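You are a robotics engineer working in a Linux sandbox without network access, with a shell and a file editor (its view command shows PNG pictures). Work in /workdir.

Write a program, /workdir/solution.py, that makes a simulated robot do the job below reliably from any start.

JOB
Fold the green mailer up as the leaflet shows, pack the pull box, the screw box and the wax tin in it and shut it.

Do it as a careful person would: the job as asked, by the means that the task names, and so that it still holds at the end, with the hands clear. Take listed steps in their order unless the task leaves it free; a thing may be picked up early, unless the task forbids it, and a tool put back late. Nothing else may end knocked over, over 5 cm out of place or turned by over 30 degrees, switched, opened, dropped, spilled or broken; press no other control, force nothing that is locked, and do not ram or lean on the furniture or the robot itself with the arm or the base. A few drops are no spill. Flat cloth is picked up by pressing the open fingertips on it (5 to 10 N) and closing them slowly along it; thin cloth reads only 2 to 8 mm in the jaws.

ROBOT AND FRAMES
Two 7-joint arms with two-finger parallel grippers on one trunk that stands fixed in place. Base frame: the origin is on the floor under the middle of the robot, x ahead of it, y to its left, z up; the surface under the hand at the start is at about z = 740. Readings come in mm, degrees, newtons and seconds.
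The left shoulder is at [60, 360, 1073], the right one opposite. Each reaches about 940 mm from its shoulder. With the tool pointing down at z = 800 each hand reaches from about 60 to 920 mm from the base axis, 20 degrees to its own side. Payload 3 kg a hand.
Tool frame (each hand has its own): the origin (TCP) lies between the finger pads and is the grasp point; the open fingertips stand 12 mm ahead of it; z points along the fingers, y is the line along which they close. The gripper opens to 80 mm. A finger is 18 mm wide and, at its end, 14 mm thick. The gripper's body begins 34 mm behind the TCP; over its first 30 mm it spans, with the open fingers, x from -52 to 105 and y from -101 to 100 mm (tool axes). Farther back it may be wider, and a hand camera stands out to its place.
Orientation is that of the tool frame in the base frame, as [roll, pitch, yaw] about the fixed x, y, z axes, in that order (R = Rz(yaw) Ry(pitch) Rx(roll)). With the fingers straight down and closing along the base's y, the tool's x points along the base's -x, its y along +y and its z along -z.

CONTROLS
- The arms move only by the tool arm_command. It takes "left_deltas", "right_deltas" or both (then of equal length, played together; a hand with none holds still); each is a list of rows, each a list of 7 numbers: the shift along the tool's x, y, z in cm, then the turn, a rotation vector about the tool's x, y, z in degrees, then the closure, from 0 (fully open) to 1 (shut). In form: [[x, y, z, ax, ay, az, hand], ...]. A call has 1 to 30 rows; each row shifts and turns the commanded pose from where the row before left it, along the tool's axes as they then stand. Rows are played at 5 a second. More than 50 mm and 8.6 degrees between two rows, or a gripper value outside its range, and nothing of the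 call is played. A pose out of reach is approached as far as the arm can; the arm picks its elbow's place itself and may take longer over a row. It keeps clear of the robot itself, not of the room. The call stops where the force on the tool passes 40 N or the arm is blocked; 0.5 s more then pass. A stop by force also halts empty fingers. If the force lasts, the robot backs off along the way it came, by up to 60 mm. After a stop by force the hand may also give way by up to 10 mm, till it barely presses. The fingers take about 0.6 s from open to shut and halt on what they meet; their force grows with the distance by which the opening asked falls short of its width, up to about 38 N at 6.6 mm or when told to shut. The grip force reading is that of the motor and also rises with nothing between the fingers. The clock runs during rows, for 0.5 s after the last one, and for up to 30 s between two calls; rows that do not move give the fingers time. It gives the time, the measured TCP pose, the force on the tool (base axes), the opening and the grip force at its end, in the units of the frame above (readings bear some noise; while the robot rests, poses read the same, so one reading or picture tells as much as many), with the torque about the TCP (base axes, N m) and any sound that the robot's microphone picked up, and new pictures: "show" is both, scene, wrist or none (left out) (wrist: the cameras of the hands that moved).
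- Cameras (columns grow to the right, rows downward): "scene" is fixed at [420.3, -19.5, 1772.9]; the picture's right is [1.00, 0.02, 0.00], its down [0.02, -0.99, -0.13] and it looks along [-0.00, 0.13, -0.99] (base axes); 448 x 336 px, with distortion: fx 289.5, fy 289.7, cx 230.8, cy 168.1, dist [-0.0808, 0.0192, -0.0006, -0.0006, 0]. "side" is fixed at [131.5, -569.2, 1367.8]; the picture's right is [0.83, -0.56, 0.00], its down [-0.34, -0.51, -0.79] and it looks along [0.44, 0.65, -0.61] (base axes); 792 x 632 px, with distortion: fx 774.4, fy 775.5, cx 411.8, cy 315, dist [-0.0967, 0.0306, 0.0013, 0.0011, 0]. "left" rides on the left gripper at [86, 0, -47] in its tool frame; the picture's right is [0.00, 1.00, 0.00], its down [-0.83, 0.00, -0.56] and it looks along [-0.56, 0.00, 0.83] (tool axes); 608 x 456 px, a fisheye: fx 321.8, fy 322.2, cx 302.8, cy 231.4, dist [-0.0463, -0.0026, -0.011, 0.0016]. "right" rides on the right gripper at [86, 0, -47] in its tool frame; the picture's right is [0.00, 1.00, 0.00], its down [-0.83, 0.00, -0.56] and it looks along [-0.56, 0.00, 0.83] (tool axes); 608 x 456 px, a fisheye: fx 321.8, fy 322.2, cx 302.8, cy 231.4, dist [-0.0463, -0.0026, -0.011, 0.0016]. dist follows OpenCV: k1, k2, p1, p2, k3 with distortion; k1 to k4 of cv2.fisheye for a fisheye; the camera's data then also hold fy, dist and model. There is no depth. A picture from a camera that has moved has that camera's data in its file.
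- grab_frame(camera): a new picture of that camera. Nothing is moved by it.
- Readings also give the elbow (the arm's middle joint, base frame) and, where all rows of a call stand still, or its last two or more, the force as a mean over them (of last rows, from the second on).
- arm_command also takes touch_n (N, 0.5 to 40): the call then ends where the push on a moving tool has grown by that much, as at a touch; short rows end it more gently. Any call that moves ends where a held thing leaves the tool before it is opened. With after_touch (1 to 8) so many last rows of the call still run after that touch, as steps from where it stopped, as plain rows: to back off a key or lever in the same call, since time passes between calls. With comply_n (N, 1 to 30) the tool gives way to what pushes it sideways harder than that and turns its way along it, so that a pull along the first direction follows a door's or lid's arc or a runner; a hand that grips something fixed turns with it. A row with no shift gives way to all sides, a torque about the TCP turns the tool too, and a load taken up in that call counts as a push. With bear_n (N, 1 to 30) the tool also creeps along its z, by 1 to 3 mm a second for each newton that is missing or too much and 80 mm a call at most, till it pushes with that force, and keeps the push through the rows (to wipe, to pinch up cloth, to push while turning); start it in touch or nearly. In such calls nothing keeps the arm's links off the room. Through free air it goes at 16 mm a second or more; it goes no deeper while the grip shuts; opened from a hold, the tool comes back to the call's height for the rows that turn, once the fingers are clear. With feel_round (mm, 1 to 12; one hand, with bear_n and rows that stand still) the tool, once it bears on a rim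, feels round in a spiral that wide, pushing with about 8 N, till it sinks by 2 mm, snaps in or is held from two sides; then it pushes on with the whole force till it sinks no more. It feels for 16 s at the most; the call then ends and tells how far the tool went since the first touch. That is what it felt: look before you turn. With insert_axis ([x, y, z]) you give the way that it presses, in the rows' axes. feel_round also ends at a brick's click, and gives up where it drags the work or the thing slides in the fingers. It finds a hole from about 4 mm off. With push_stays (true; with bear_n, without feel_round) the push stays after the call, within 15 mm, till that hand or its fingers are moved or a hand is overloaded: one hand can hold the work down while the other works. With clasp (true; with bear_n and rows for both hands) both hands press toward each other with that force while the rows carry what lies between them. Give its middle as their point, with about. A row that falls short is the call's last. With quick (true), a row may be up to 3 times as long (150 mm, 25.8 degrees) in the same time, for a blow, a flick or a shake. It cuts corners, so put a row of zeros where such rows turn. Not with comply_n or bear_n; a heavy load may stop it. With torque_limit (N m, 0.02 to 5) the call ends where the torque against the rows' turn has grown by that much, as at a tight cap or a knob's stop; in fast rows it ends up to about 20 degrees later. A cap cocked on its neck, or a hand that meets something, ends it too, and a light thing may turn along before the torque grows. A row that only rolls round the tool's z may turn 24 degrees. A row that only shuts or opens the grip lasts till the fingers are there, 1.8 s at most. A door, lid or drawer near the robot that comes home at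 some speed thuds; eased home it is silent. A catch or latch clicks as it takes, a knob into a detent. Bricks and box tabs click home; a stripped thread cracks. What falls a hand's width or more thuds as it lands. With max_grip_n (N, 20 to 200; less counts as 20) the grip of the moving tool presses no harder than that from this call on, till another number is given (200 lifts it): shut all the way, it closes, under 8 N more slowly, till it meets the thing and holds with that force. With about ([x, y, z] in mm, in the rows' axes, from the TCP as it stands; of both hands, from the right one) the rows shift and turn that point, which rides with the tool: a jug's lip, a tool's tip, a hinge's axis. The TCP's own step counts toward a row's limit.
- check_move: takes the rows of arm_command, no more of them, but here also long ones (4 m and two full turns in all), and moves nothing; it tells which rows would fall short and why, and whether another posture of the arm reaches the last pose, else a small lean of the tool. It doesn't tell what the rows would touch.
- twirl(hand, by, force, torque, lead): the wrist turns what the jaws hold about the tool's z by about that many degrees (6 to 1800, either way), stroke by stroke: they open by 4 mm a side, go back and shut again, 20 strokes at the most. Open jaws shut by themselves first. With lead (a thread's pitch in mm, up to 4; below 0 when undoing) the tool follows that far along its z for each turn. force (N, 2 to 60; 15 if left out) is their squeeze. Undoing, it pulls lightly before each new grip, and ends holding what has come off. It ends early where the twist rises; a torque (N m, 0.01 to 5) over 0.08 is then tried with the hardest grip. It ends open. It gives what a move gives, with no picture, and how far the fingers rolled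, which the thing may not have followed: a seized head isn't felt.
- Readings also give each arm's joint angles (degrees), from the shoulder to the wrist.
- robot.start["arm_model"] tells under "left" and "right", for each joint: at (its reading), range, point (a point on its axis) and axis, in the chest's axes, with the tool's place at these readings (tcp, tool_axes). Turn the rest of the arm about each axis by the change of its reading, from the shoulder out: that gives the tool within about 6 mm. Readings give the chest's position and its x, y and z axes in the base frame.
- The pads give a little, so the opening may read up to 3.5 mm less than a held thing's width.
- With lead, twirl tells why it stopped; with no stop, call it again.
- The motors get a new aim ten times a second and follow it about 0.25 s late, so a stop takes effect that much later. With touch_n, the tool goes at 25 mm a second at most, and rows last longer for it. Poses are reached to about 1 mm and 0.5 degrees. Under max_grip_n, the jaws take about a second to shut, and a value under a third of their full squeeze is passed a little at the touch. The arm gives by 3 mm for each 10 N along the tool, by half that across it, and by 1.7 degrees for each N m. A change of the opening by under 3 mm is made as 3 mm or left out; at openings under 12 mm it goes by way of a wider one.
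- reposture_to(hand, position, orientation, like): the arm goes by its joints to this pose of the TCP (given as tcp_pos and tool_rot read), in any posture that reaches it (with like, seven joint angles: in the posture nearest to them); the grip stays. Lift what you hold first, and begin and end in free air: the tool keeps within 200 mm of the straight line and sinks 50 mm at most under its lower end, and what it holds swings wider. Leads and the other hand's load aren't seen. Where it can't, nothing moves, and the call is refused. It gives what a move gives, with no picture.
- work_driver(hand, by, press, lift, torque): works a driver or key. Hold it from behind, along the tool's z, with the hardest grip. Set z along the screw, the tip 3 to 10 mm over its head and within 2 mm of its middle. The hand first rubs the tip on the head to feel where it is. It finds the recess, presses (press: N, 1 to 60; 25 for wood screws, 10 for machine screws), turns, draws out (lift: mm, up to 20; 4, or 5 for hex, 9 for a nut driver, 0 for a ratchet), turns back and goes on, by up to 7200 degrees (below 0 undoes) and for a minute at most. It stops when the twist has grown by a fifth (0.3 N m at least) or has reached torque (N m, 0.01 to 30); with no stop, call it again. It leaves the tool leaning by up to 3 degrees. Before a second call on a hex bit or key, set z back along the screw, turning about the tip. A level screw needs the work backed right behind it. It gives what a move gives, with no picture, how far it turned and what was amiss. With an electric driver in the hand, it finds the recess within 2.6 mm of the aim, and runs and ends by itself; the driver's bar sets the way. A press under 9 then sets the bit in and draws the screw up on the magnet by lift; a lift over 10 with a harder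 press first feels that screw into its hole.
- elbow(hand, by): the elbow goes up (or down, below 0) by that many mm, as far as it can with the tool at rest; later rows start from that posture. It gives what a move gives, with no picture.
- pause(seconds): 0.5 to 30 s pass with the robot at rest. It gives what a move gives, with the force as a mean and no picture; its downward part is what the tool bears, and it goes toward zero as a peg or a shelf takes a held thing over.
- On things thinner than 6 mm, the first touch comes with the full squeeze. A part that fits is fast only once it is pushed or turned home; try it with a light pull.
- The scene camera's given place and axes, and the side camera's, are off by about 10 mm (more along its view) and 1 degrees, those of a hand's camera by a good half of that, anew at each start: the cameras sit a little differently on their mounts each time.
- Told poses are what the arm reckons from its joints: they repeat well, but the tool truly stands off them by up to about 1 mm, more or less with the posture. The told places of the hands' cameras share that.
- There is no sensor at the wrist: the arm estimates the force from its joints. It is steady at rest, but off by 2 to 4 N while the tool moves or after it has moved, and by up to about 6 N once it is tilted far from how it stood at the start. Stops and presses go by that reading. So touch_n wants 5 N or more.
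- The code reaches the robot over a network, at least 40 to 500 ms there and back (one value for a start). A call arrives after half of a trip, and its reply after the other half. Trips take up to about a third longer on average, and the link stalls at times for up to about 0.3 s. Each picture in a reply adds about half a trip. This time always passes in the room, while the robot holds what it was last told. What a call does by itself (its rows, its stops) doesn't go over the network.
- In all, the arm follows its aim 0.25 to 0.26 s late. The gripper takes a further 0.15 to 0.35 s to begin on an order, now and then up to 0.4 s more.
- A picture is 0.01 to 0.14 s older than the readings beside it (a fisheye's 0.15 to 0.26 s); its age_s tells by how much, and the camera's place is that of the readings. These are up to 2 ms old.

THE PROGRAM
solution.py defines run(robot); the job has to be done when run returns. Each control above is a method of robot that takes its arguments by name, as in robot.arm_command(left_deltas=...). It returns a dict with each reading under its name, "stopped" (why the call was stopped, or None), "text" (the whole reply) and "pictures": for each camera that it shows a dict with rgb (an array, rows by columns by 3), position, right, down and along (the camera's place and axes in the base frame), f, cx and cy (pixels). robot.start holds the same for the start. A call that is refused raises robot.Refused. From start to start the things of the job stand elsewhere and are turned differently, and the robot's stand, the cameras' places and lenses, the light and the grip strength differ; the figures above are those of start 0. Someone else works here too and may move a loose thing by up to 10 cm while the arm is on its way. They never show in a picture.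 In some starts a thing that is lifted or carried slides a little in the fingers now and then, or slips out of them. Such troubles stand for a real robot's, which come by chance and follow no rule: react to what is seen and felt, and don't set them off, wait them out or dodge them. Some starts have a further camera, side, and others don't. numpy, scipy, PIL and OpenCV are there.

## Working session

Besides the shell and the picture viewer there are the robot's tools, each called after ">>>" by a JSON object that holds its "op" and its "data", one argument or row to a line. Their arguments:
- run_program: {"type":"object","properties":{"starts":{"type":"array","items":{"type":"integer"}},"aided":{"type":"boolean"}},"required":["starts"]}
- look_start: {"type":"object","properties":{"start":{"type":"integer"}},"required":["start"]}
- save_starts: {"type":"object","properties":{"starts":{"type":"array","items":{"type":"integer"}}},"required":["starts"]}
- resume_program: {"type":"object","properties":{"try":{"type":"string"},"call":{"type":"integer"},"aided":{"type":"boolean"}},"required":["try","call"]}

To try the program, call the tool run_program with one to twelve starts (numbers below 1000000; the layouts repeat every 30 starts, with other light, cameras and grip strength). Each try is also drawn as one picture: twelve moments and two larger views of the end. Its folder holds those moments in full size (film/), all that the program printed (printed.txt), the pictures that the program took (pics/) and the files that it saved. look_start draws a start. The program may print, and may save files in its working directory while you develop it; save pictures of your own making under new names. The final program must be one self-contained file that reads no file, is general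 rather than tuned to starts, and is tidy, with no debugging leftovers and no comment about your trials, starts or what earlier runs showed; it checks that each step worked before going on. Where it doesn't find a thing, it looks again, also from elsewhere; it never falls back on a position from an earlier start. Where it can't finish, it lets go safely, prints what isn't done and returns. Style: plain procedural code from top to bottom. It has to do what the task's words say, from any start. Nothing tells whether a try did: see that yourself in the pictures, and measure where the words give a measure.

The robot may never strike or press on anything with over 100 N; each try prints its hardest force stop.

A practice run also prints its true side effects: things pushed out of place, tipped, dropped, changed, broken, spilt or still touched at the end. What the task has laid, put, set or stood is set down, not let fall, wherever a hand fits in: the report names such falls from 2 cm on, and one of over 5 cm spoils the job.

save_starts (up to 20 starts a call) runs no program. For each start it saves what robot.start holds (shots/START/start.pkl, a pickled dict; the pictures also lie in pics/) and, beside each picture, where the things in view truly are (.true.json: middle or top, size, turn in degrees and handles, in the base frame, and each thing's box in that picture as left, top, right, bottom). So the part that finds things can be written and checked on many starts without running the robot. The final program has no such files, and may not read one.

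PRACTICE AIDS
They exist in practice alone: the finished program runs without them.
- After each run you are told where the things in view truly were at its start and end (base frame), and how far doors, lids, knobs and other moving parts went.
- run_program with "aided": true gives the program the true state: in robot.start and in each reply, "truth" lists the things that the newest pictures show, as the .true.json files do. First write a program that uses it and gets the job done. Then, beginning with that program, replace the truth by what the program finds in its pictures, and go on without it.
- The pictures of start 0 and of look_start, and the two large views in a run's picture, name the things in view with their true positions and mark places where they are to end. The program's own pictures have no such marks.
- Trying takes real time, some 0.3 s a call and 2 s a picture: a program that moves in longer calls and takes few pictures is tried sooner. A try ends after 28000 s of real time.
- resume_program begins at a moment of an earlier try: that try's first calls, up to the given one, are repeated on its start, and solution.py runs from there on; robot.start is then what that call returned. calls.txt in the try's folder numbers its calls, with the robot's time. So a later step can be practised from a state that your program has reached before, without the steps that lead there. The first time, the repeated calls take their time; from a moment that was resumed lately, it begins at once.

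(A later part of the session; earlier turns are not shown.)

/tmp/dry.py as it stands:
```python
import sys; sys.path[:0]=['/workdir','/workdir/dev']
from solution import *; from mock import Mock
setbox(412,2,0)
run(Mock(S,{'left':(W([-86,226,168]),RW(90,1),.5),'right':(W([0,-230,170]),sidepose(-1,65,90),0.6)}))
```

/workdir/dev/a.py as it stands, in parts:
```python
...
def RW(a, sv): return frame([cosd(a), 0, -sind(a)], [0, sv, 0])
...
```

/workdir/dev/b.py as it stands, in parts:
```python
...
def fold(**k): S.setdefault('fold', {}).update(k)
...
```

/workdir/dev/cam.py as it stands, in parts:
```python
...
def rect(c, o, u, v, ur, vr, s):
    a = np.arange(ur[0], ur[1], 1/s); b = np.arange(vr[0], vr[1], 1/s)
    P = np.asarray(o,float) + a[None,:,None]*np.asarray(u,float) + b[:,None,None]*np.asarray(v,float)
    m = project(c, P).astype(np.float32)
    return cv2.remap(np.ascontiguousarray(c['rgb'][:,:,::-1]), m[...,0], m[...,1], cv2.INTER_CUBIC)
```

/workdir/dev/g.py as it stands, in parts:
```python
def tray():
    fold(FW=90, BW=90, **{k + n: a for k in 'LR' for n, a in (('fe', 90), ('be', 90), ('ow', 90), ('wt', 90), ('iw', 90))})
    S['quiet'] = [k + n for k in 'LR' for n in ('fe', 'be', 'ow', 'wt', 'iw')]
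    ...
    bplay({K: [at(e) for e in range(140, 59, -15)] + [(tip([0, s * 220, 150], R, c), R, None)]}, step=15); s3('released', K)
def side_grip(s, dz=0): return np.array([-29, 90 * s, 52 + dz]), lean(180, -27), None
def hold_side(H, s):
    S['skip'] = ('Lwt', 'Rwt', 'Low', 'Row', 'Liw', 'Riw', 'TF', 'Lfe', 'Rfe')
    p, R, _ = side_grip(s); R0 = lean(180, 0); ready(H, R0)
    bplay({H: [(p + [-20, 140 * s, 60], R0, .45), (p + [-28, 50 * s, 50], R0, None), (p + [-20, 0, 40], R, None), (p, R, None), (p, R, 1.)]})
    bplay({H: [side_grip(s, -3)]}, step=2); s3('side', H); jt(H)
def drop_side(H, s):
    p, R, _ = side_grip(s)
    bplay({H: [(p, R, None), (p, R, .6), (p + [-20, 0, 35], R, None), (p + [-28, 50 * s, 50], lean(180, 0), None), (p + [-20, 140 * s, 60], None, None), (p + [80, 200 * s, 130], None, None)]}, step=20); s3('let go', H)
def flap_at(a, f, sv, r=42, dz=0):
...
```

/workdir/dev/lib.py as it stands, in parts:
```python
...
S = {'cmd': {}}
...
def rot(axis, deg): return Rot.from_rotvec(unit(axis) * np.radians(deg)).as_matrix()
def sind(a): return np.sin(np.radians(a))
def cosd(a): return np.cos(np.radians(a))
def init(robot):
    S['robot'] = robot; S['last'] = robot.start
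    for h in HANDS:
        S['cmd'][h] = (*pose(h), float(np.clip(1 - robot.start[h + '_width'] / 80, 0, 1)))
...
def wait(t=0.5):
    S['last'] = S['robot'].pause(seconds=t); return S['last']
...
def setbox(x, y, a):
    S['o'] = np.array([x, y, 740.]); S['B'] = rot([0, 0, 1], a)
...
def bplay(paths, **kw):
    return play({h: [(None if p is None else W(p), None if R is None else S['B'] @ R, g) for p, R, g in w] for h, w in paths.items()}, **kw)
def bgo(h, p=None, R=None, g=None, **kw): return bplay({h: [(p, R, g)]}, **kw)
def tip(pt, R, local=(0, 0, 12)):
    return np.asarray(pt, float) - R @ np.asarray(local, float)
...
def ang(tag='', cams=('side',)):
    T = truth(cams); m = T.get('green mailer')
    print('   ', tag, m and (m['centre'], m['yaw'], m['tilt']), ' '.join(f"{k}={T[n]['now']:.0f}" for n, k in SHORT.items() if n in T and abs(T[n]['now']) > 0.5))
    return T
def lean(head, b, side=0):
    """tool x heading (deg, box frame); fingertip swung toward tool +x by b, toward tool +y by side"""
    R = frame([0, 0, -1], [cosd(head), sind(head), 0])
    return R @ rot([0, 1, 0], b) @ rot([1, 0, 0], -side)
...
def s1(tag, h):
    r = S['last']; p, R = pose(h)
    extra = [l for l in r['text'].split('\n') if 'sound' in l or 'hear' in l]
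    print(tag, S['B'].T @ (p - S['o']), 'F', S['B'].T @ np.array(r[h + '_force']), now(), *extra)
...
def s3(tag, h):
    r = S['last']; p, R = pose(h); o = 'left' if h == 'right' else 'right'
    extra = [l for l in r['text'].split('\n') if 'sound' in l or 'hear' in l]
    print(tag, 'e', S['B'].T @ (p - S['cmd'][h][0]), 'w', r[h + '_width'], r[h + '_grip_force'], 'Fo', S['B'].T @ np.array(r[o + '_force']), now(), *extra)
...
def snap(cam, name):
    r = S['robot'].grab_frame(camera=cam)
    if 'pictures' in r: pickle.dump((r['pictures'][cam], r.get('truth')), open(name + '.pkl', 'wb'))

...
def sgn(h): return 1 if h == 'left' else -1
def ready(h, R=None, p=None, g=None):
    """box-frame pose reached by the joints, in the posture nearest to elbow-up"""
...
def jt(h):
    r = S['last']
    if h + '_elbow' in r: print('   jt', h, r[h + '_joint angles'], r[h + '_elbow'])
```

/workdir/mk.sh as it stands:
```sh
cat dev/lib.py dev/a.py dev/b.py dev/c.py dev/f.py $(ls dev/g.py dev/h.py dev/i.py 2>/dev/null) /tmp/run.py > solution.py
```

```bash
cd /workdir; sed -i 's/lean(180, -27), None/lean(180, -38), None/' dev/g.py; cat > dev/h.py <<'E'
def dirn(t): return np.array([-sind(t), 0, cosd(t)])
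def close_lid(K, H):
    s = sgn(H); V = -35 * s; O = 42; D = 30
    R0 = RW(90, -s); ys = np.sign(R0[:, 1] @ [-1, 0, 0])
    def crease(a): return np.array([56.5, V, 60.5]) + 109.5 * dirn(a)
    def at(a, f, pitch):
        R = rot([0, 1, 0], -pitch) @ R0; e = 14 if a + f - 90 < pitch else 0
        P = crease(a) + (D + e) * dirn(a + f) + 1.5 * dirn(a + f - 90)
        return tip(P, R, (0, ys * (O / 2 + e), 12)), R, 1 - O / 80
    hold_side(H, s); ready(K, R0)
    S['skip'] = ('TF', 'LID', 'Lwt', 'Rwt', 'Low', 'Row', 'Liw', 'Riw', 'Lfe', 'Rfe', 'BW')
    p, R, g = at(-60, 35, -15)
    bplay({K: [([150, -200 * s, 230], R0, g), (p + [0, 0, 70], R, g), (p, R, g)]}); s3('behind', K)
    bplay({K: [at(-60, 60, -15), at(-58, 75, -15), at(-52, 88, -15)]}, step=6); s3('touch', K)
    for aa in ((-45, -37, -30), (-22, -15, -7, 0), (6, 12, 18)):
        fold(LID=aa[-1], TF=88); bplay({K: [at(a, 88, np.interp(a, [-30, 18], [-15, 0])) for a in aa]}, step=8); s3(f'a {aa[-1]}', K)
    jt(K); drop_side(H, s)
    for aa in ((24, 30, 36), (42, 48)):
        fold(LID=aa[-1]); bplay({K: [at(a, 88, np.interp(a, [18, 48], [0, 15])) for a in aa]}, step=8); s3(f'a {aa[-1]}', K)
    RB = lean(180, 45); E = (9, 0, 12); ready(H, RB, [130, 260 * s, 150], 0.)
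    bplay({H: [(tip([100, 150 * s, 90], RB, E), RB, 0.), (tip([85, 20 * s, 52], RB, E), RB, 0.)]}); bgo(H, tip([57.5, 20 * s, 52], RB, E), step=4); s3('backstop', H); jt(H)
    for a, f in ((52, 98), (56, 107), (60, 110), (64, 110), (68, 106)):
        fold(LID=a, TF=f); bplay({K: [at(a, f, np.interp(a, [48, 64], [15, 22]))]}, step=3); s3(f'a {a} {f}', K)
    def on(a, pitch, o):
        R = rot([0, 1, 0], -pitch) @ R0
        return tip(crease(a) - 31 * dirn(a) + 1.5 * dirn(a - 90), R, (0, -ys * o / 2, 12)), R, 1 - o / 80
    bplay({K: [on(68, 22, o) for o in range(44, 81, 6)]}, step=3); s3('opened', K)
    for a in (76, 84, 90, 93):
        fold(LID=a, TF=90); bplay({K: [on(a, np.interp(a, [68, 90], [22, 10]), 80)]}, step=3); s1(f'a {a}', K)
    wait(20)
    bplay({H: [(tip([85, 20 * s, 52], RB, E), RB, 0.), (tip([100, 250 * s, 120], RB, E), RB, 0.)]})
    p, R, g = on(90, 10, 80)
    for dz in (3, 8, 20, 60):
        bplay({K: [(p + [0, 0, dz], R, g)]}, step=3); s1(f'up {dz}', K)
    bplay({K: [(p + [50, -200 * s, 150], R, g)]})
E
cat > /tmp/run.py <<'E'
def run(robot):
    init(robot); setbox(412, 1, 0); tray(); fold(Rwg=86, Lwg=88, LID=-60, TF=60); S['jt'] = 1; S['quiet'] += ['FW']
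    close_lid('right', 'left'); wait(10)
    if 'Mock' not in str(robot): ang()
E
sh mk.sh; python3 /tmp/dry.py | cut -c1-150 | grep -A1 '!'; tail -1 runs/038_start2/calls.txt
```

```text
      ! l.block/Lwg=1@0
a 18 e [-0.  0.  0.] w 42.0 5 Fo [0. 0. 0.] None 
      ! l.block/Lwg=0@0 l.body/TF=4@12 l.block/TF=4@5
let go e [ 0. -0. -0.] w 32.0 5 Fo [0. 0. 0.] None 
181 619.1 s grab_frame
```

```bash
cd /workdir; python3 - <<'E'
s=open('dev/g.py').read()
s=s.replace("(p + [-20, 0, 35], R, None), (p + [-28, 50 * s, 50], lean(180, 0), None), (p + [-20, 140 * s, 60], None, None)","(p + [-20, 0, 27], R, None), (p + [-22, 55 * s, 30], lean(180, -25), None), (p + [-15, 140 * s, 55], lean(180, 0), None)")
open('dev/g.py','w').write(s)
s=open('dev/h.py').read()
s=s.replace("(6, 12, 18)","(5, 10, 15)").replace("((24, 30, 36)","((22, 29, 36)")
open('dev/h.py','w').write(s)
E
sh mk.sh; python3 /tmp/dry.py | cut -c1-150 | grep -A1 '!'
```

```text
      ! l.block/Lwg=5@0
a 15 e [-0.  0. -0.] w 42.0 5 Fo [0. 0. 0.] None 
      ! l.near=-12@7 l.block/Lwg=4@0
let go e [-0.  0. -0.] w 32.0 5 Fo [0. 0. 0.] None 
```

>>> {"op": "resume_program", "data": {
  "try": "038_start2",
  "call": 181,
  "aided": true
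}}

```text
start 2: the program ran to its end; ended at 721 s after 35 calls; force stops 0; side effects: none; picture: runs/039_start2/film.png
truly, at the start (base frame, mm): green mailer middle [380.0, 88.0, 741.0], turned -95.0 degrees; pull box middle [494.0, 335.0, 753.0], turned -100.0 degrees; green mailer inside top [384.0, 88.0, 743.0], turned -95.0 degrees; screw box middle [386.0, -291.0, 748.0], turned -98.0 degrees; wax tin middle [480.0, -307.0, 749.0], turned -96.0 degrees; green mailer left lid wing middle [560.0, 176.0, 741.0], turned to 0.0 degrees (shut 90.0, open 0.0); green mailer left back ear middle [474.0, 195.0, 741.0], turned to 0.0 degrees (shut 90.0, open 0.0); green mailer left inner wall middle [396.0, 276.0, 741.0], turned to 0.0 degrees (shut 90.0, open 0.0); green mailer left wall top middle [394.0, 244.0, 741.0], turned to 0.0 degrees (shut 90.0, open 0.0); green mailer left outer wall middle [391.0, 211.0, 741.0], turned to -0.0 degrees (shut 90.0, open 0.0); green mailer lid middle [550.0, 73.0, 741.0], turned to -0.0 degrees (shut 90.0, open 0.0); green mailer back wall middle [466.0, 81.0, 741.0], turned to -0.0 degrees (shut 90.0, open 0.0); green mailer tuck flap middle [630.0, 66.0, 741.0], turned to -0.0 degrees (shut 90.0, open 0.0); green mailer left front ear middle [306.0, 210.0, 741.0], turned to -0.0 degrees (shut 90.0, open 0.0); green mailer right lid wing middle [541.0, -30.0, 741.0], turned to 0.0 degrees (shut 90.0, open 0.0); mailer leaflet middle [824.0, 32.0, 873.0], turned -97.0 degrees
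truly, at the end (base frame, mm): green mailer middle [411.0, -2.0, 741.0], turned -89.0 degrees; pull box middle [499.0, 333.0, 753.0], turned -96.0 degrees; green mailer inside top [415.0, -2.0, 743.0], turned -89.0 degrees; screw box middle [386.0, -279.0, 748.0], turned -98.0 degrees; wax tin middle [480.0, -307.0, 749.0], turned -96.0 degrees; green mailer left wall top middle [410.0, 88.0, 801.0], turned to 82.9 degrees (shut 90.0, open 0.0); green mailer right wall top middle [412.0, -93.0, 801.0], turned to 81.6 degrees (shut 90.0, open 0.0); green mailer left outer wall middle [410.0, 91.0, 771.0], turned to 89.6 degrees (shut 90.0, open 0.0); green mailer left inner wall middle [410.0, 84.0, 772.0], turned to 96.4 degrees (shut 90.0, open 0.0); green mailer left lid wing middle [410.0, 80.0, 777.0], turned to 89.0 degrees (shut 90.0, open 0.0); green mailer right outer wall middle [412.0, -96.0, 771.0], turned to 89.6 degrees (shut 90.0, open 0.0); green mailer right inner wall middle [412.0, -89.0, 772.0], turned to 97.6 degrees (shut 90.0, open 0.0); green mailer back wall middle [467.0, -2.0, 771.0], turned to 91.0 degrees (shut 90.0, open 0.0); green mailer lid middle [411.0, -2.0, 798.0], turned to 91.4 degrees (shut 90.0, open 0.0); green mailer front wall middle [354.0, -3.0, 771.0], turned to 89.4 degrees (shut 90.0, open 0.0); green mailer tuck flap middle [357.0, -3.0, 770.0], turned to 88.1 degrees (shut 90.0, open 0.0)
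truly, parts that move: green mailer left lid wing turns from 90 (shut) to 0 (open) degrees: 0 at the start, 0 to 89 on the way, 89 at the end; green mailer left back ear turns from 90 (shut) to 0 (open) degrees: 0 at the start, 0 to 89.6 on the way, 89.5 at the end; green mailer left inner wall turns from 90 (shut) to 0 (open) degrees: 0 at the start, 0 to 98.2 on the way, 96.4 at the end; green mailer left wall top turns from 90 (shut) to 0 (open) degrees: 0 at the start, 0 to 82.9 on the way, 82.9 at the end; green mailer left outer wall turns from 90 (shut) to 0 (open) degrees: -0 at the start, -0 to 90 on the way, 89.6 at the end; green mailer lid turns from 90 (shut) to 0 (open) degrees: -0 at the start, -109.4 to 91.4 on the way, 91.4 at the end; green mailer back wall turns from 90 (shut) to 0 (open) degrees: -0 at the start, -0 to 91.2 on the way, 91 at the end; green mailer tuck flap turns from 90 (shut) to 0 (open) degrees: -0 at the start, -0.9 to 109.2 on the way, 88.1 at the end
 -0.3  1.2] ([414.0, 1.0, 741.0], -90.0, 0) BW=90.8 LID=14.9 TF=85.4 Lwg=88.4 Rwg=85.7
a 36 e [-0.1  0.   0.8] w 42.7 0.2 Fo [ 0.2  0.5 -2.2] ([417.0, -1.0, 741.0], -89.0, 0) BW=90.8 LID=36.6 TF=80.3 Lwg=88.4 Rwg=86.5
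a 48 e [-0.5 -0.1  0.5] w 42.7 0.1 Fo [ 0.2  0.5 -2.2] ([419.0, 0.0, 741.0], -89.0, 0) BW=90.8 LID=47.6 TF=78.8 Lwg=88.4 Rwg=87.8
  ready left [ 0.3 -0.4 -0.5] [-1.1, 32.2, 11.5, 101.2, 1.6, 91.5, 10.4] [296.9, 348.1, 1297.0]
backstop e [ 0.7 -0.6  0.6] w 79.9 0.1 Fo [-0.3 -0.9  0.7] ([413.0, -1.0, 741.0], -89.0, 0) BW=91.0 LID=44.8 TF=87.9 Lwg=88.4 Rwg=87.7
   jt left [15.3, 47.5, 18.7, 93.7, 9.2, 79.5, 28.1] [329.2, 258.9, 1229.1]
a 52 98 e [-0.4  0.6  1.2] w 42.8 1.0 Fo [1.7 2.9 0.2] ([413.0, -1.0, 741.0], -89.0, 0) BW=91.0 LID=48.8 TF=96.3 Lwg=88.4 Rwg=87.9
a 56 107 e [-1.4  0.   1.1] w 42.1 1.2 Fo [3.3 2.7 0.2] ([413.0, -1.0, 741.0], -89.0, 0) BW=91.1 LID=53.6 TF=102.5 Lwg=88.4 Rwg=88.0
a 60 110 e [-0.9  0.   1. ] w 42.4 1.7 Fo [3.8 2.7 0.2] ([413.0, -1.0, 741.0], -89.0, 0) BW=91.1 LID=57.4 TF=105.7 Lwg=88.3 Rwg=88.1
a 64 110 e [-0.8  0.4  1.7] w 42.7 2.7 Fo [3.8 2.8 0.2] ([413.0, -1.0, 741.0], -89.0, 0) BW=91.1 LID=61.6 TF=105.4 Lwg=88.3 Rwg=88.2
a 68 106 e [-0.6  0.5  1.2] w 42.1 0.4 Fo [3.2 2.7 0.4] ([413.0, -1.0, 741.0], -89.0, 0) BW=91.2 LID=67.5 TF=103.6 Lwg=88.4 Rwg=88.4
opened e [0.  0.1 0.6] w 79.9 0.0 Fo [1.1 2.9 0.2] ([412.0, -2.0, 741.0], -89.0, 0) BW=91.1 LID=67.6 TF=103.5 Lwg=88.4 Rwg=88.4
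a 76 [-61.1 -34.8  82.1] F [0.7 0.2 1.4] ([411.0, -2.0, 741.0], -89.0, 0) BW=91.1 LID=73.2 TF=101.6 Lwg=88.5 Rwg=88.5
a 84 [-64.  -34.9  73. ] F [ 0.7  0.3 -0.7] ([410.0, -2.0, 741.0], -89.0, 0) BW=91.1 LID=82.6 TF=96.2 Lwg=88.8 Rwg=88.8
a 90 [-64.1 -34.8  68.6] F [-0.1  0.8  0.8] ([410.0, -2.0, 741.0], -89.0, 0) BW=91.1 LID=87.6 TF=92.0 Lwg=88.9 Rwg=88.9
a 93 [-64.1 -34.8  64. ] F [1.6 0.5 0.7] ([410.0, -2.0, 741.0], -89.0, 0) BW=91.1 LID=91.1 TF=88.5 Lwg=89.0 Rwg=89.0
up 3 [-64.  -34.6  70. ] F [ 0.7  1.1 -1.3] ([411.0, -2.0, 741.0], -89.0, 0) BW=91.0 LID=91.4 TF=88.1 Lwg=89.0 Rwg=89.0
up 8 [-64.1 -34.9  75.2] F [ 1.3  0.6 -0.3] ([411.0, -2.0, 741.0], -89.0, 0) BW=91.0 LID=91.4 TF=88.1 Lwg=89.0 Rwg=89.0
up 20 [-64.3 -35.1  87.8] F [ 1.6  1.4 -0.4] ([411.0, -2.0, 741.0], -89.0, 0) BW=91.0 LID=91.4 TF=88.1 Rwg=89.0
up 60 [-64.1 -35.2 127.4] F [ 2.5 -0.2  1.7] ([411.0, -2.0, 741.0], -89.0, 0) BW=91.0 LID=91.4 TF=88.1 Rwg=89.0
     ([411.0, -2.0, 741.0], -89.0, 0) Lfe=90 Lbe=90 Low=90 Lwt=83 Liw=96 Lwg=89 Rfe=90 Row=90 Rwt=82 Riw=98 Rwg=89
```

```bash
cd /workdir; head -14 runs/039_start2/printed.txt | cut -c1-200
```

```text
  ready left [ 0.4 -0.6 -0.2] [10.0, -9.1, 0.6, 149.2, 0.4, 39.6, 10.0] [91.1, 353.9, 1398.0]
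side e [0.6 0.4 2.9] w 9.2 33.4 Fo [ 0.6 -0.1 -1.2] ([412.0, 1.0, 741.0], -90.0, 0) BW=90.2 LID=-60.1 Lwg=88.4
   jt left [-45.3, -66.9, 123.1, 145.1, 122.8, 15.6, -24.7] [-108.0, 92.1, 1155.0]
  ready right [-0.2  1.  -0.2] [43.2, -10.6, -32.9, 148.9, -8.9, 40.4, -72.6] [98.1, -386.0, 1395.9]
behind e [ 0.3  0.9 -0. ] w 42.6 0.1 Fo [-0.3  1.7  8.4] ([412.0, 2.0, 741.0], -90.0, 0) BW=90.2 LID=-60.1 TF=59.7 Lwg=88.4 Rwg=85.7
touch e [0.3 0.5 1. ] w 42.6 0.1 Fo [-0.2  1.5  9. ] ([412.0, 2.0, 741.0], -90.0, 0) BW=90.4 LID=-51.4 TF=86.9 Lwg=88.4 Rwg=85.7
a -30 e [-0.5  0.5  0.8] w 42.6 0.1 Fo [0.8 1.1 8.4] ([412.0, 2.0, 742.0], -90.0, 0) BW=90.8 LID=-29.8 TF=87.1 Lwg=88.4 Rwg=85.7
a 0 e [0.2 0.8 1.2] w 42.6 0.0 Fo [0.8 0.7 7.5] ([412.0, 1.0, 741.0], -90.0, 0) BW=90.9 TF=85.7 Lwg=88.4 Rwg=85.7
a 15 e [-0.3  0.4  1. ] w 42.7 0.1 Fo [0.  1.2 9. ] ([412.0, 1.0, 741.0], -90.0, 0) BW=90.9 LID=14.1 TF=86.6 Lwg=88.4 Rwg=85.7
   jt right [60.8, 5.9, -19.4, 137.6, 4.4, 37.5, -51.9] [138.0, -278.1, 1379.0]
let go e [ 0.9  1.2 -0.1] w 32.3 0.0 Fo [ 1.7 -0.3  1.2] ([414.0, 1.0, 741.0], -90.0, 0) BW=90.8 LID=14.9 TF=85.4 Lwg=88.4 Rwg=85.7
a 36 e [-0.1  0.   0.8] w 42.7 0.2 Fo [ 0.2  0.5 -2.2] ([417.0, -1.0, 741.0], -89.0, 0) BW=90.8 LID=36.6 TF=80.3 Lwg=88.4 Rwg=86.5
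a 48 e [-0.5 -0.1  0.5] w 42.7 0.1 Fo [ 0.2  0.5 -2.2] ([419.0, 0.0, 741.0], -89.0, 0) BW=90.8 LID=47.6 TF=78.8 Lwg=88.4 Rwg=87.8
  ready left [ 0.3 -0.4 -0.5] [-1.1, 32.2, 11.5, 101.2, 1.6, 91.5, 10.4] [296.9, 348.1, 1297.0]
```

View /workdir/runs/039_start2/film.png

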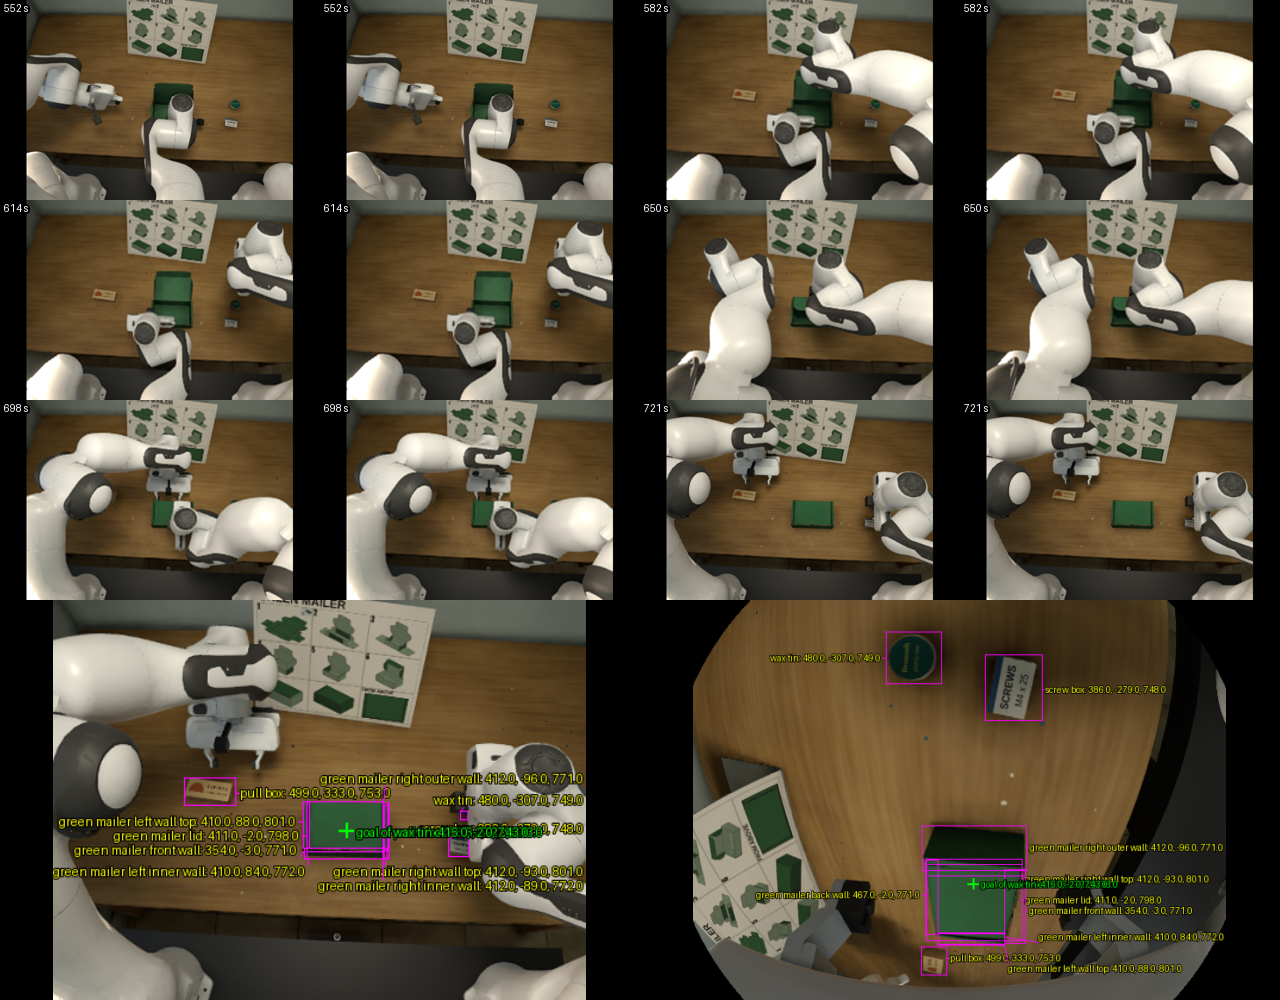

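```bash
cd /workdir; cat dev/cam.py; python3 - <<'E'
import json,glob,numpy as np
for n in range(30):
    T={}
    for f in glob.glob(f'shots/{n}/pics/*.true.json'):
        d=json.load(open(f))
        for t in (d if isinstance(d,list) else d.get('things',d)): T[t['name']]=t
    m=T.get('green mailer'); 
    def c(k): 
        t=T.get(k); return f"({t['centre'][0]:.0f},{t['centre'][1]:.0f},{t['yaw']:.0f})" if t else '-'
    other=[k for k in T if not k.startswith('green') and k not in('pull box','screw box','wax tin','mailer leaflet')]
    print(n,c('green mailer'),m and m['foot_top_z'][0],'P',c('pull box'),'S',c('screw box'),'T',c('wax tin'),'E',c('mailer leaflet'),other)
E
```

```text
import numpy as np, cv2, pickle
def project(c, P):
    P = np.asarray(P, float); d = P - c['position']
    x, y, z = d @ c['right'], d @ c['down'], d @ c['along']
    k = c['dist']
    if c['model'] == 'fisheye':
        r = np.hypot(x, y) + 1e-9; t = np.arctan2(r, z)
        s = t * (1 + k[0]*t**2 + k[1]*t**4 + k[2]*t**6 + k[3]*t**8) / r
        a, b = x*s, y*s
    else:
        x, y = x/z, y/z; r2 = x*x+y*y; s = 1 + k[0]*r2 + k[1]*r2**2 + k[4]*r2**3
        a = x*s + 2*k[2]*x*y + k[3]*(r2+2*x*x); b = y*s + k[2]*(r2+2*y*y) + 2*k[3]*x*y
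    return np.stack([c['f']*a + c['cx'], c['fy']*b + c['cy']], -1)
def rect(c, o, u, v, ur, vr, s):
    a = np.arange(ur[0], ur[1], 1/s); b = np.arange(vr[0], vr[1], 1/s)
    P = np.asarray(o,float) + a[None,:,None]*np.asarray(u,float) + b[:,None,None]*np.asarray(v,float)
    m = project(c, P).astype(np.float32)
    return cv2.remap(np.ascontiguousarray(c['rgb'][:,:,::-1]), m[...,0], m[...,1], cv2.INTER_CUBIC)
0 (371,56,-104) 740.0 P (474,386,-145) S (386,-200,-69) T (499,-234,-90) E - []
1 (431,91,-60) 740.0 P (583,342,145) S (496,-276,-105) T (602,-302,-73) E - []
2 (380,88,-95) 740.0 P (494,335,-100) S (386,-291,-98) T (480,-307,-96) E (824,32,-97) []
3 (380,25,-63) 740.0 P (516,303,109) S (409,-283,-119) T (553,-294,-89) E - []
4 (406,10,-68) 740.0 P (518,380,152) S (431,-293,-62) T (542,-294,-64) E (825,48,-91) []
5 (530,63,-91) 740.0 P (690,393,155) S (587,-278,-101) T (677,-294,-102) E - []
6 (381,13,-62) 740.0 P (520,282,177) S (458,-366,-109) T (548,-325,-118) E (879,-81,-74) []
7 (447,100,-78) 740.0 P (538,493,164) S (440,-199,-87) T (578,-189,-92) E - []
8 (382,-23,-127) 740.0 P (504,282,-158) S (437,-303,-70) T (553,-327,-75) E (833,-72,-92) []
9 (381,79,-118) 740.0 P (496,419,-63) S (425,-209,-102) T (503,-251,-99) E (820,-5,-93) []
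10 (401,71,-73) 740.0 P (488,305,-92) S (379,-254,-94) T (527,-278,-89) E - []
11 (469,-113,-105) 740.0 P (550,231,-53) S (434,-423,-94) T (542,-395,-104) E - []
12 (399,92,-86) 740.0 P (524,343,-174) S (439,-258,-104) T (547,-245,-64) E (830,168,-93) []
13 (383,-53,-120) 740.0 P (515,230,38) S (454,-373,-109) T (529,-337,-79) E - []
14 (614,-21,-53) 740.0 P (714,364,-85) S (625,-254,-103) T (741,-304,-94) E - []
15 (433,64,179) 740.0 P (490,308,-169) S (407,-323,-111) T (493,-275,-98) E - []
16 (370,44,-70) 740.0 P (499,385,75) S (388,-209,-108) T (503,-242,-63) E (856,153,-85) []
17 (420,69,-115) 740.0 P (446,342,125) S (388,-276,-113) T (549,-277,-59) E - []
18 (487,-60,-120) 740.0 P (536,219,54) S (462,-362,-108) T (537,-336,-61) E - []
19 (399,36,-62) 740.0 P (549,331,-115) S (492,-219,-74) T (578,-242,-76) E - []
20 (454,64,-88) 740.0 P (593,388,-99) S (516,-310,-80) T (627,-297,-83) E - []
21 (453,147,-58) 740.0 P (617,445,-144) S (492,-188,-61) T (616,-192,-64) E - []
22 (372,-127,-82) 740.0 P (573,185,116) S (465,-359,-121) T (590,-409,-86) E (864,-18,-108) []
23 (401,143,-124) 740.0 P (463,473,74) S (408,-155,-56) T (493,-192,-94) E - []
24 (440,9,-126) 740.0 P (587,313,147) S (487,-327,-101) T (628,-272,-83) E - []
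25 (421,-119,-57) 740.0 P (504,175,-177) S (429,-419,-97) T (496,-374,-107) E (851,-13,-102) []
26 (382,-146,-125) 740.0 P (461,260,-4) S (406,-407,-91) T (522,-408,-72) E - []
27 (489,20,-83) 740.0 P (583,362,29) S (514,-279,-102) T (613,-270,-86) E - []
28 (512,138,-60) 740.0 P (578,398,44) S (492,-209,-60) T (645,-240,-106) E - []
29 (427,-127,-77) 740.0 P (527,225,112) S (464,-397,-86) T (531,-396,-80) E - []
```

View /workdir/view/scenes0.png

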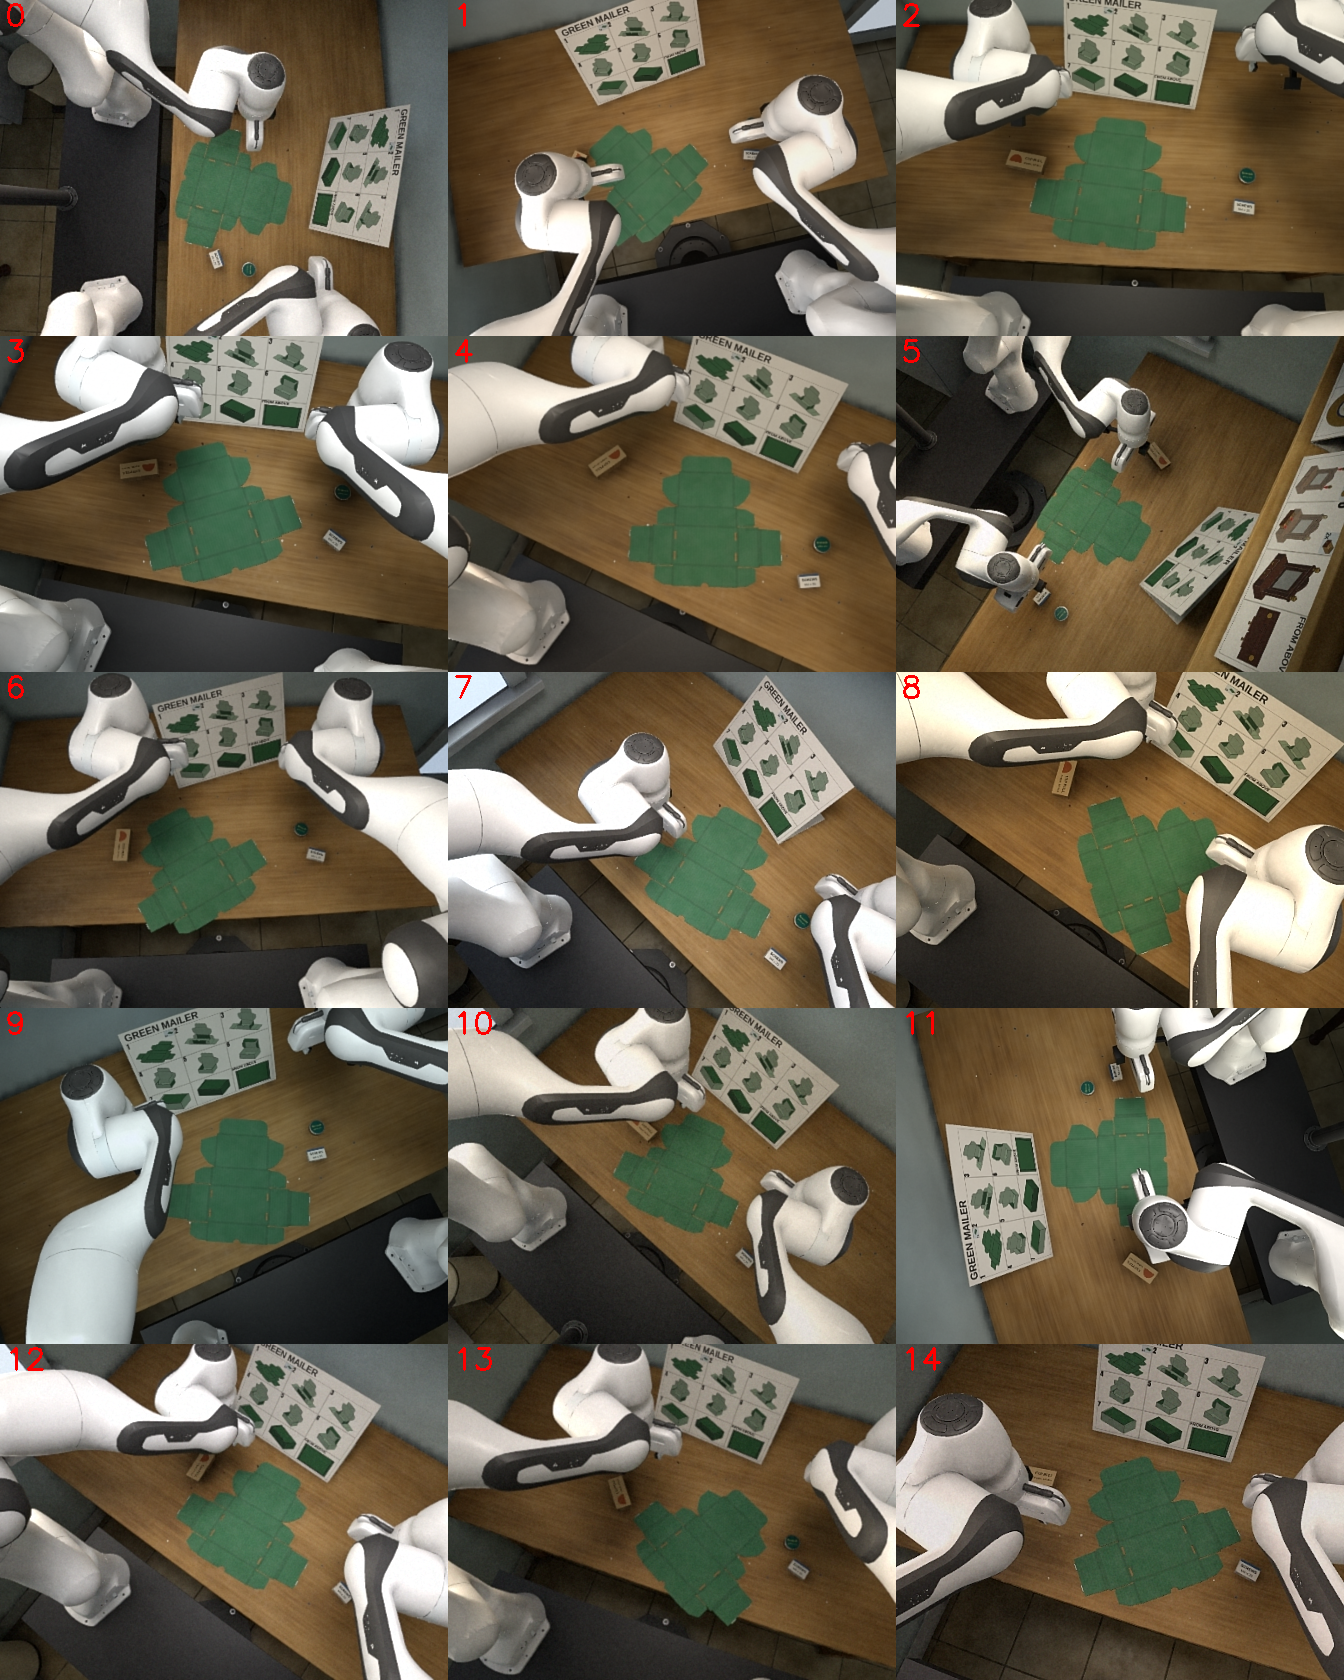

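```bash
cd /workdir; python3 - <<'E'
import sys; sys.path.insert(0,'dev')
from cam import *
ims=[]
for n in range(30):
    d=pickle.load(open(f'shots/{n}/start.pkl','rb')); c=d['pictures']['scene']
    im=rect(c,[0,0,740],[0,-1,0],[-1,0,0],(-600,600),(-1100,-100),0.26)
    for x in range(200,1100,100):
        r=int((1100-x)*.26); cv2.line(im,(0,r),(8,r),(255,255,0),1); cv2.line(im,(152,r),(160,r),(255,255,0),1)
        if x%200==0: cv2.putText(im,str(x),(10,r+4),0,.35,(255,255,0),1)
    cv2.putText(im,str(n),(270,20),0,.7,(0,0,255),2); ims.append(im)
cv2.imwrite('view/rects.png',np.vstack([np.hstack(ims[i:i+5]) for i in range(0,30,5)]))
E
```

```text
(no output)
```

View /workdir/view/rects.png

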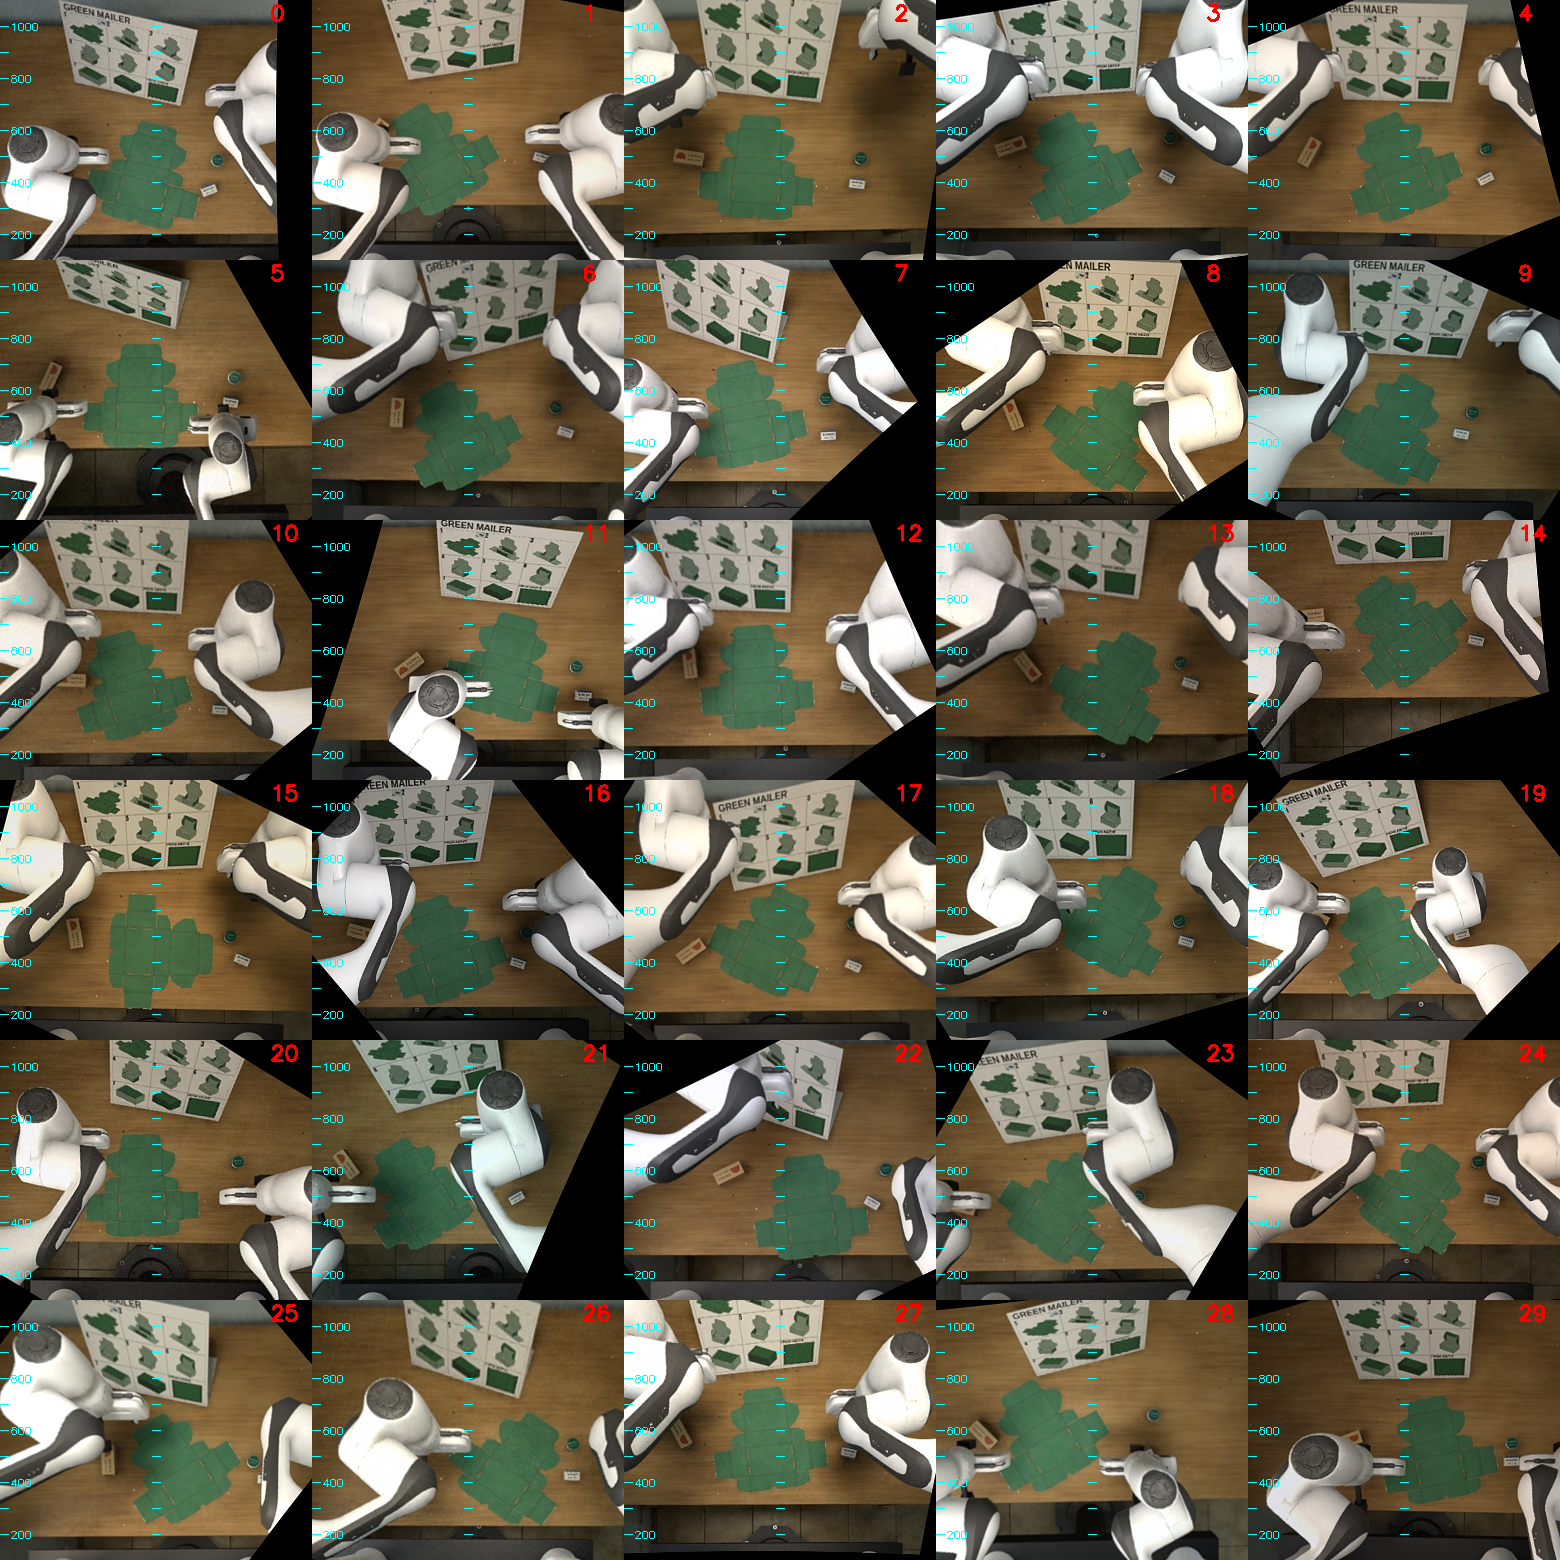

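```bash
cd /workdir; python3 - <<'E'
import sys,json,glob; sys.path.insert(0,'dev')
from cam import *
rows={k:[] for k in ('pull box','screw box','wax tin')}
for n in range(30):
    d=pickle.load(open(f'shots/{n}/start.pkl','rb'))
    for cam in ('left','right'):
        f=glob.glob(f'shots/{n}/pics/*{cam}.true.json')[0]; T=json.load(open(f)); T=T if isinstance(T,list) else T['things']
        for t in T:
            if t['name'] in rows and len(rows[t['name']])<14:
                b=t['box']
                if b[0]<10 or b[1]<10 or b[2]>598 or b[3]>350: continue
                c=t['centre']; im=rect(d['pictures'][cam],[c[0],c[1],t['foot_top_z'][1]],[0,-1,0],[-1,0,0],(-75,75),(-75,75),1.4)
                cv2.putText(im,str(n),(3,14),0,.5,(0,255,255),1); rows[t['name']].append(im)
out=[]
for k,v in rows.items():
    v=(v+[np.zeros_like(v[0])]*14)[:14]; out+= [np.hstack(v[:7]),np.hstack(v[7:])]
cv2.imwrite('view/items.png',np.vstack(out))
E
```

```text
Traceback (most recent call last):
  File "<stdin>", line 10, in <module>
KeyError: 'box'
```

View /workdir/view/items.png

```text
The path /workdir/view/items.png does not exist. Please provide a valid path.
```

```bash
cd /workdir; python3 - <<'E'
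import sys,json,glob; sys.path.insert(0,'dev')
from cam import *
rows={k:[] for k in ('pull box','screw box','wax tin')}
for n in range(30):
    d=pickle.load(open(f'shots/{n}/start.pkl','rb'))
    for cam in ('left','right'):
        f=glob.glob(f'shots/{n}/pics/*{cam}.true.json')[0]; T=json.load(open(f)); T=T if isinstance(T,list) else T['things']
        for t in T:
            if t['name'] in rows and len(rows[t['name']])<14 and 'box' in t:
                b=t['box']
                if b[0]<10 or b[1]<10 or b[2]>598 or b[3]>350: continue
                c=t['centre']; im=rect(d['pictures'][cam],[c[0],c[1],t['foot_top_z'][1]],[0,-1,0],[-1,0,0],(-75,75),(-75,75),1.4)
                cv2.putText(im,str(n),(3,14),0,.5,(0,255,255),1); rows[t['name']].append(im)
out=[]
for k,v in rows.items():
    v=(v+[np.zeros_like(v[0])]*14)[:14]; out+= [np.hstack(v[:7]),np.hstack(v[7:])]
cv2.imwrite('view/items.png',np.vstack(out))
E
```

```text
(no output)
```

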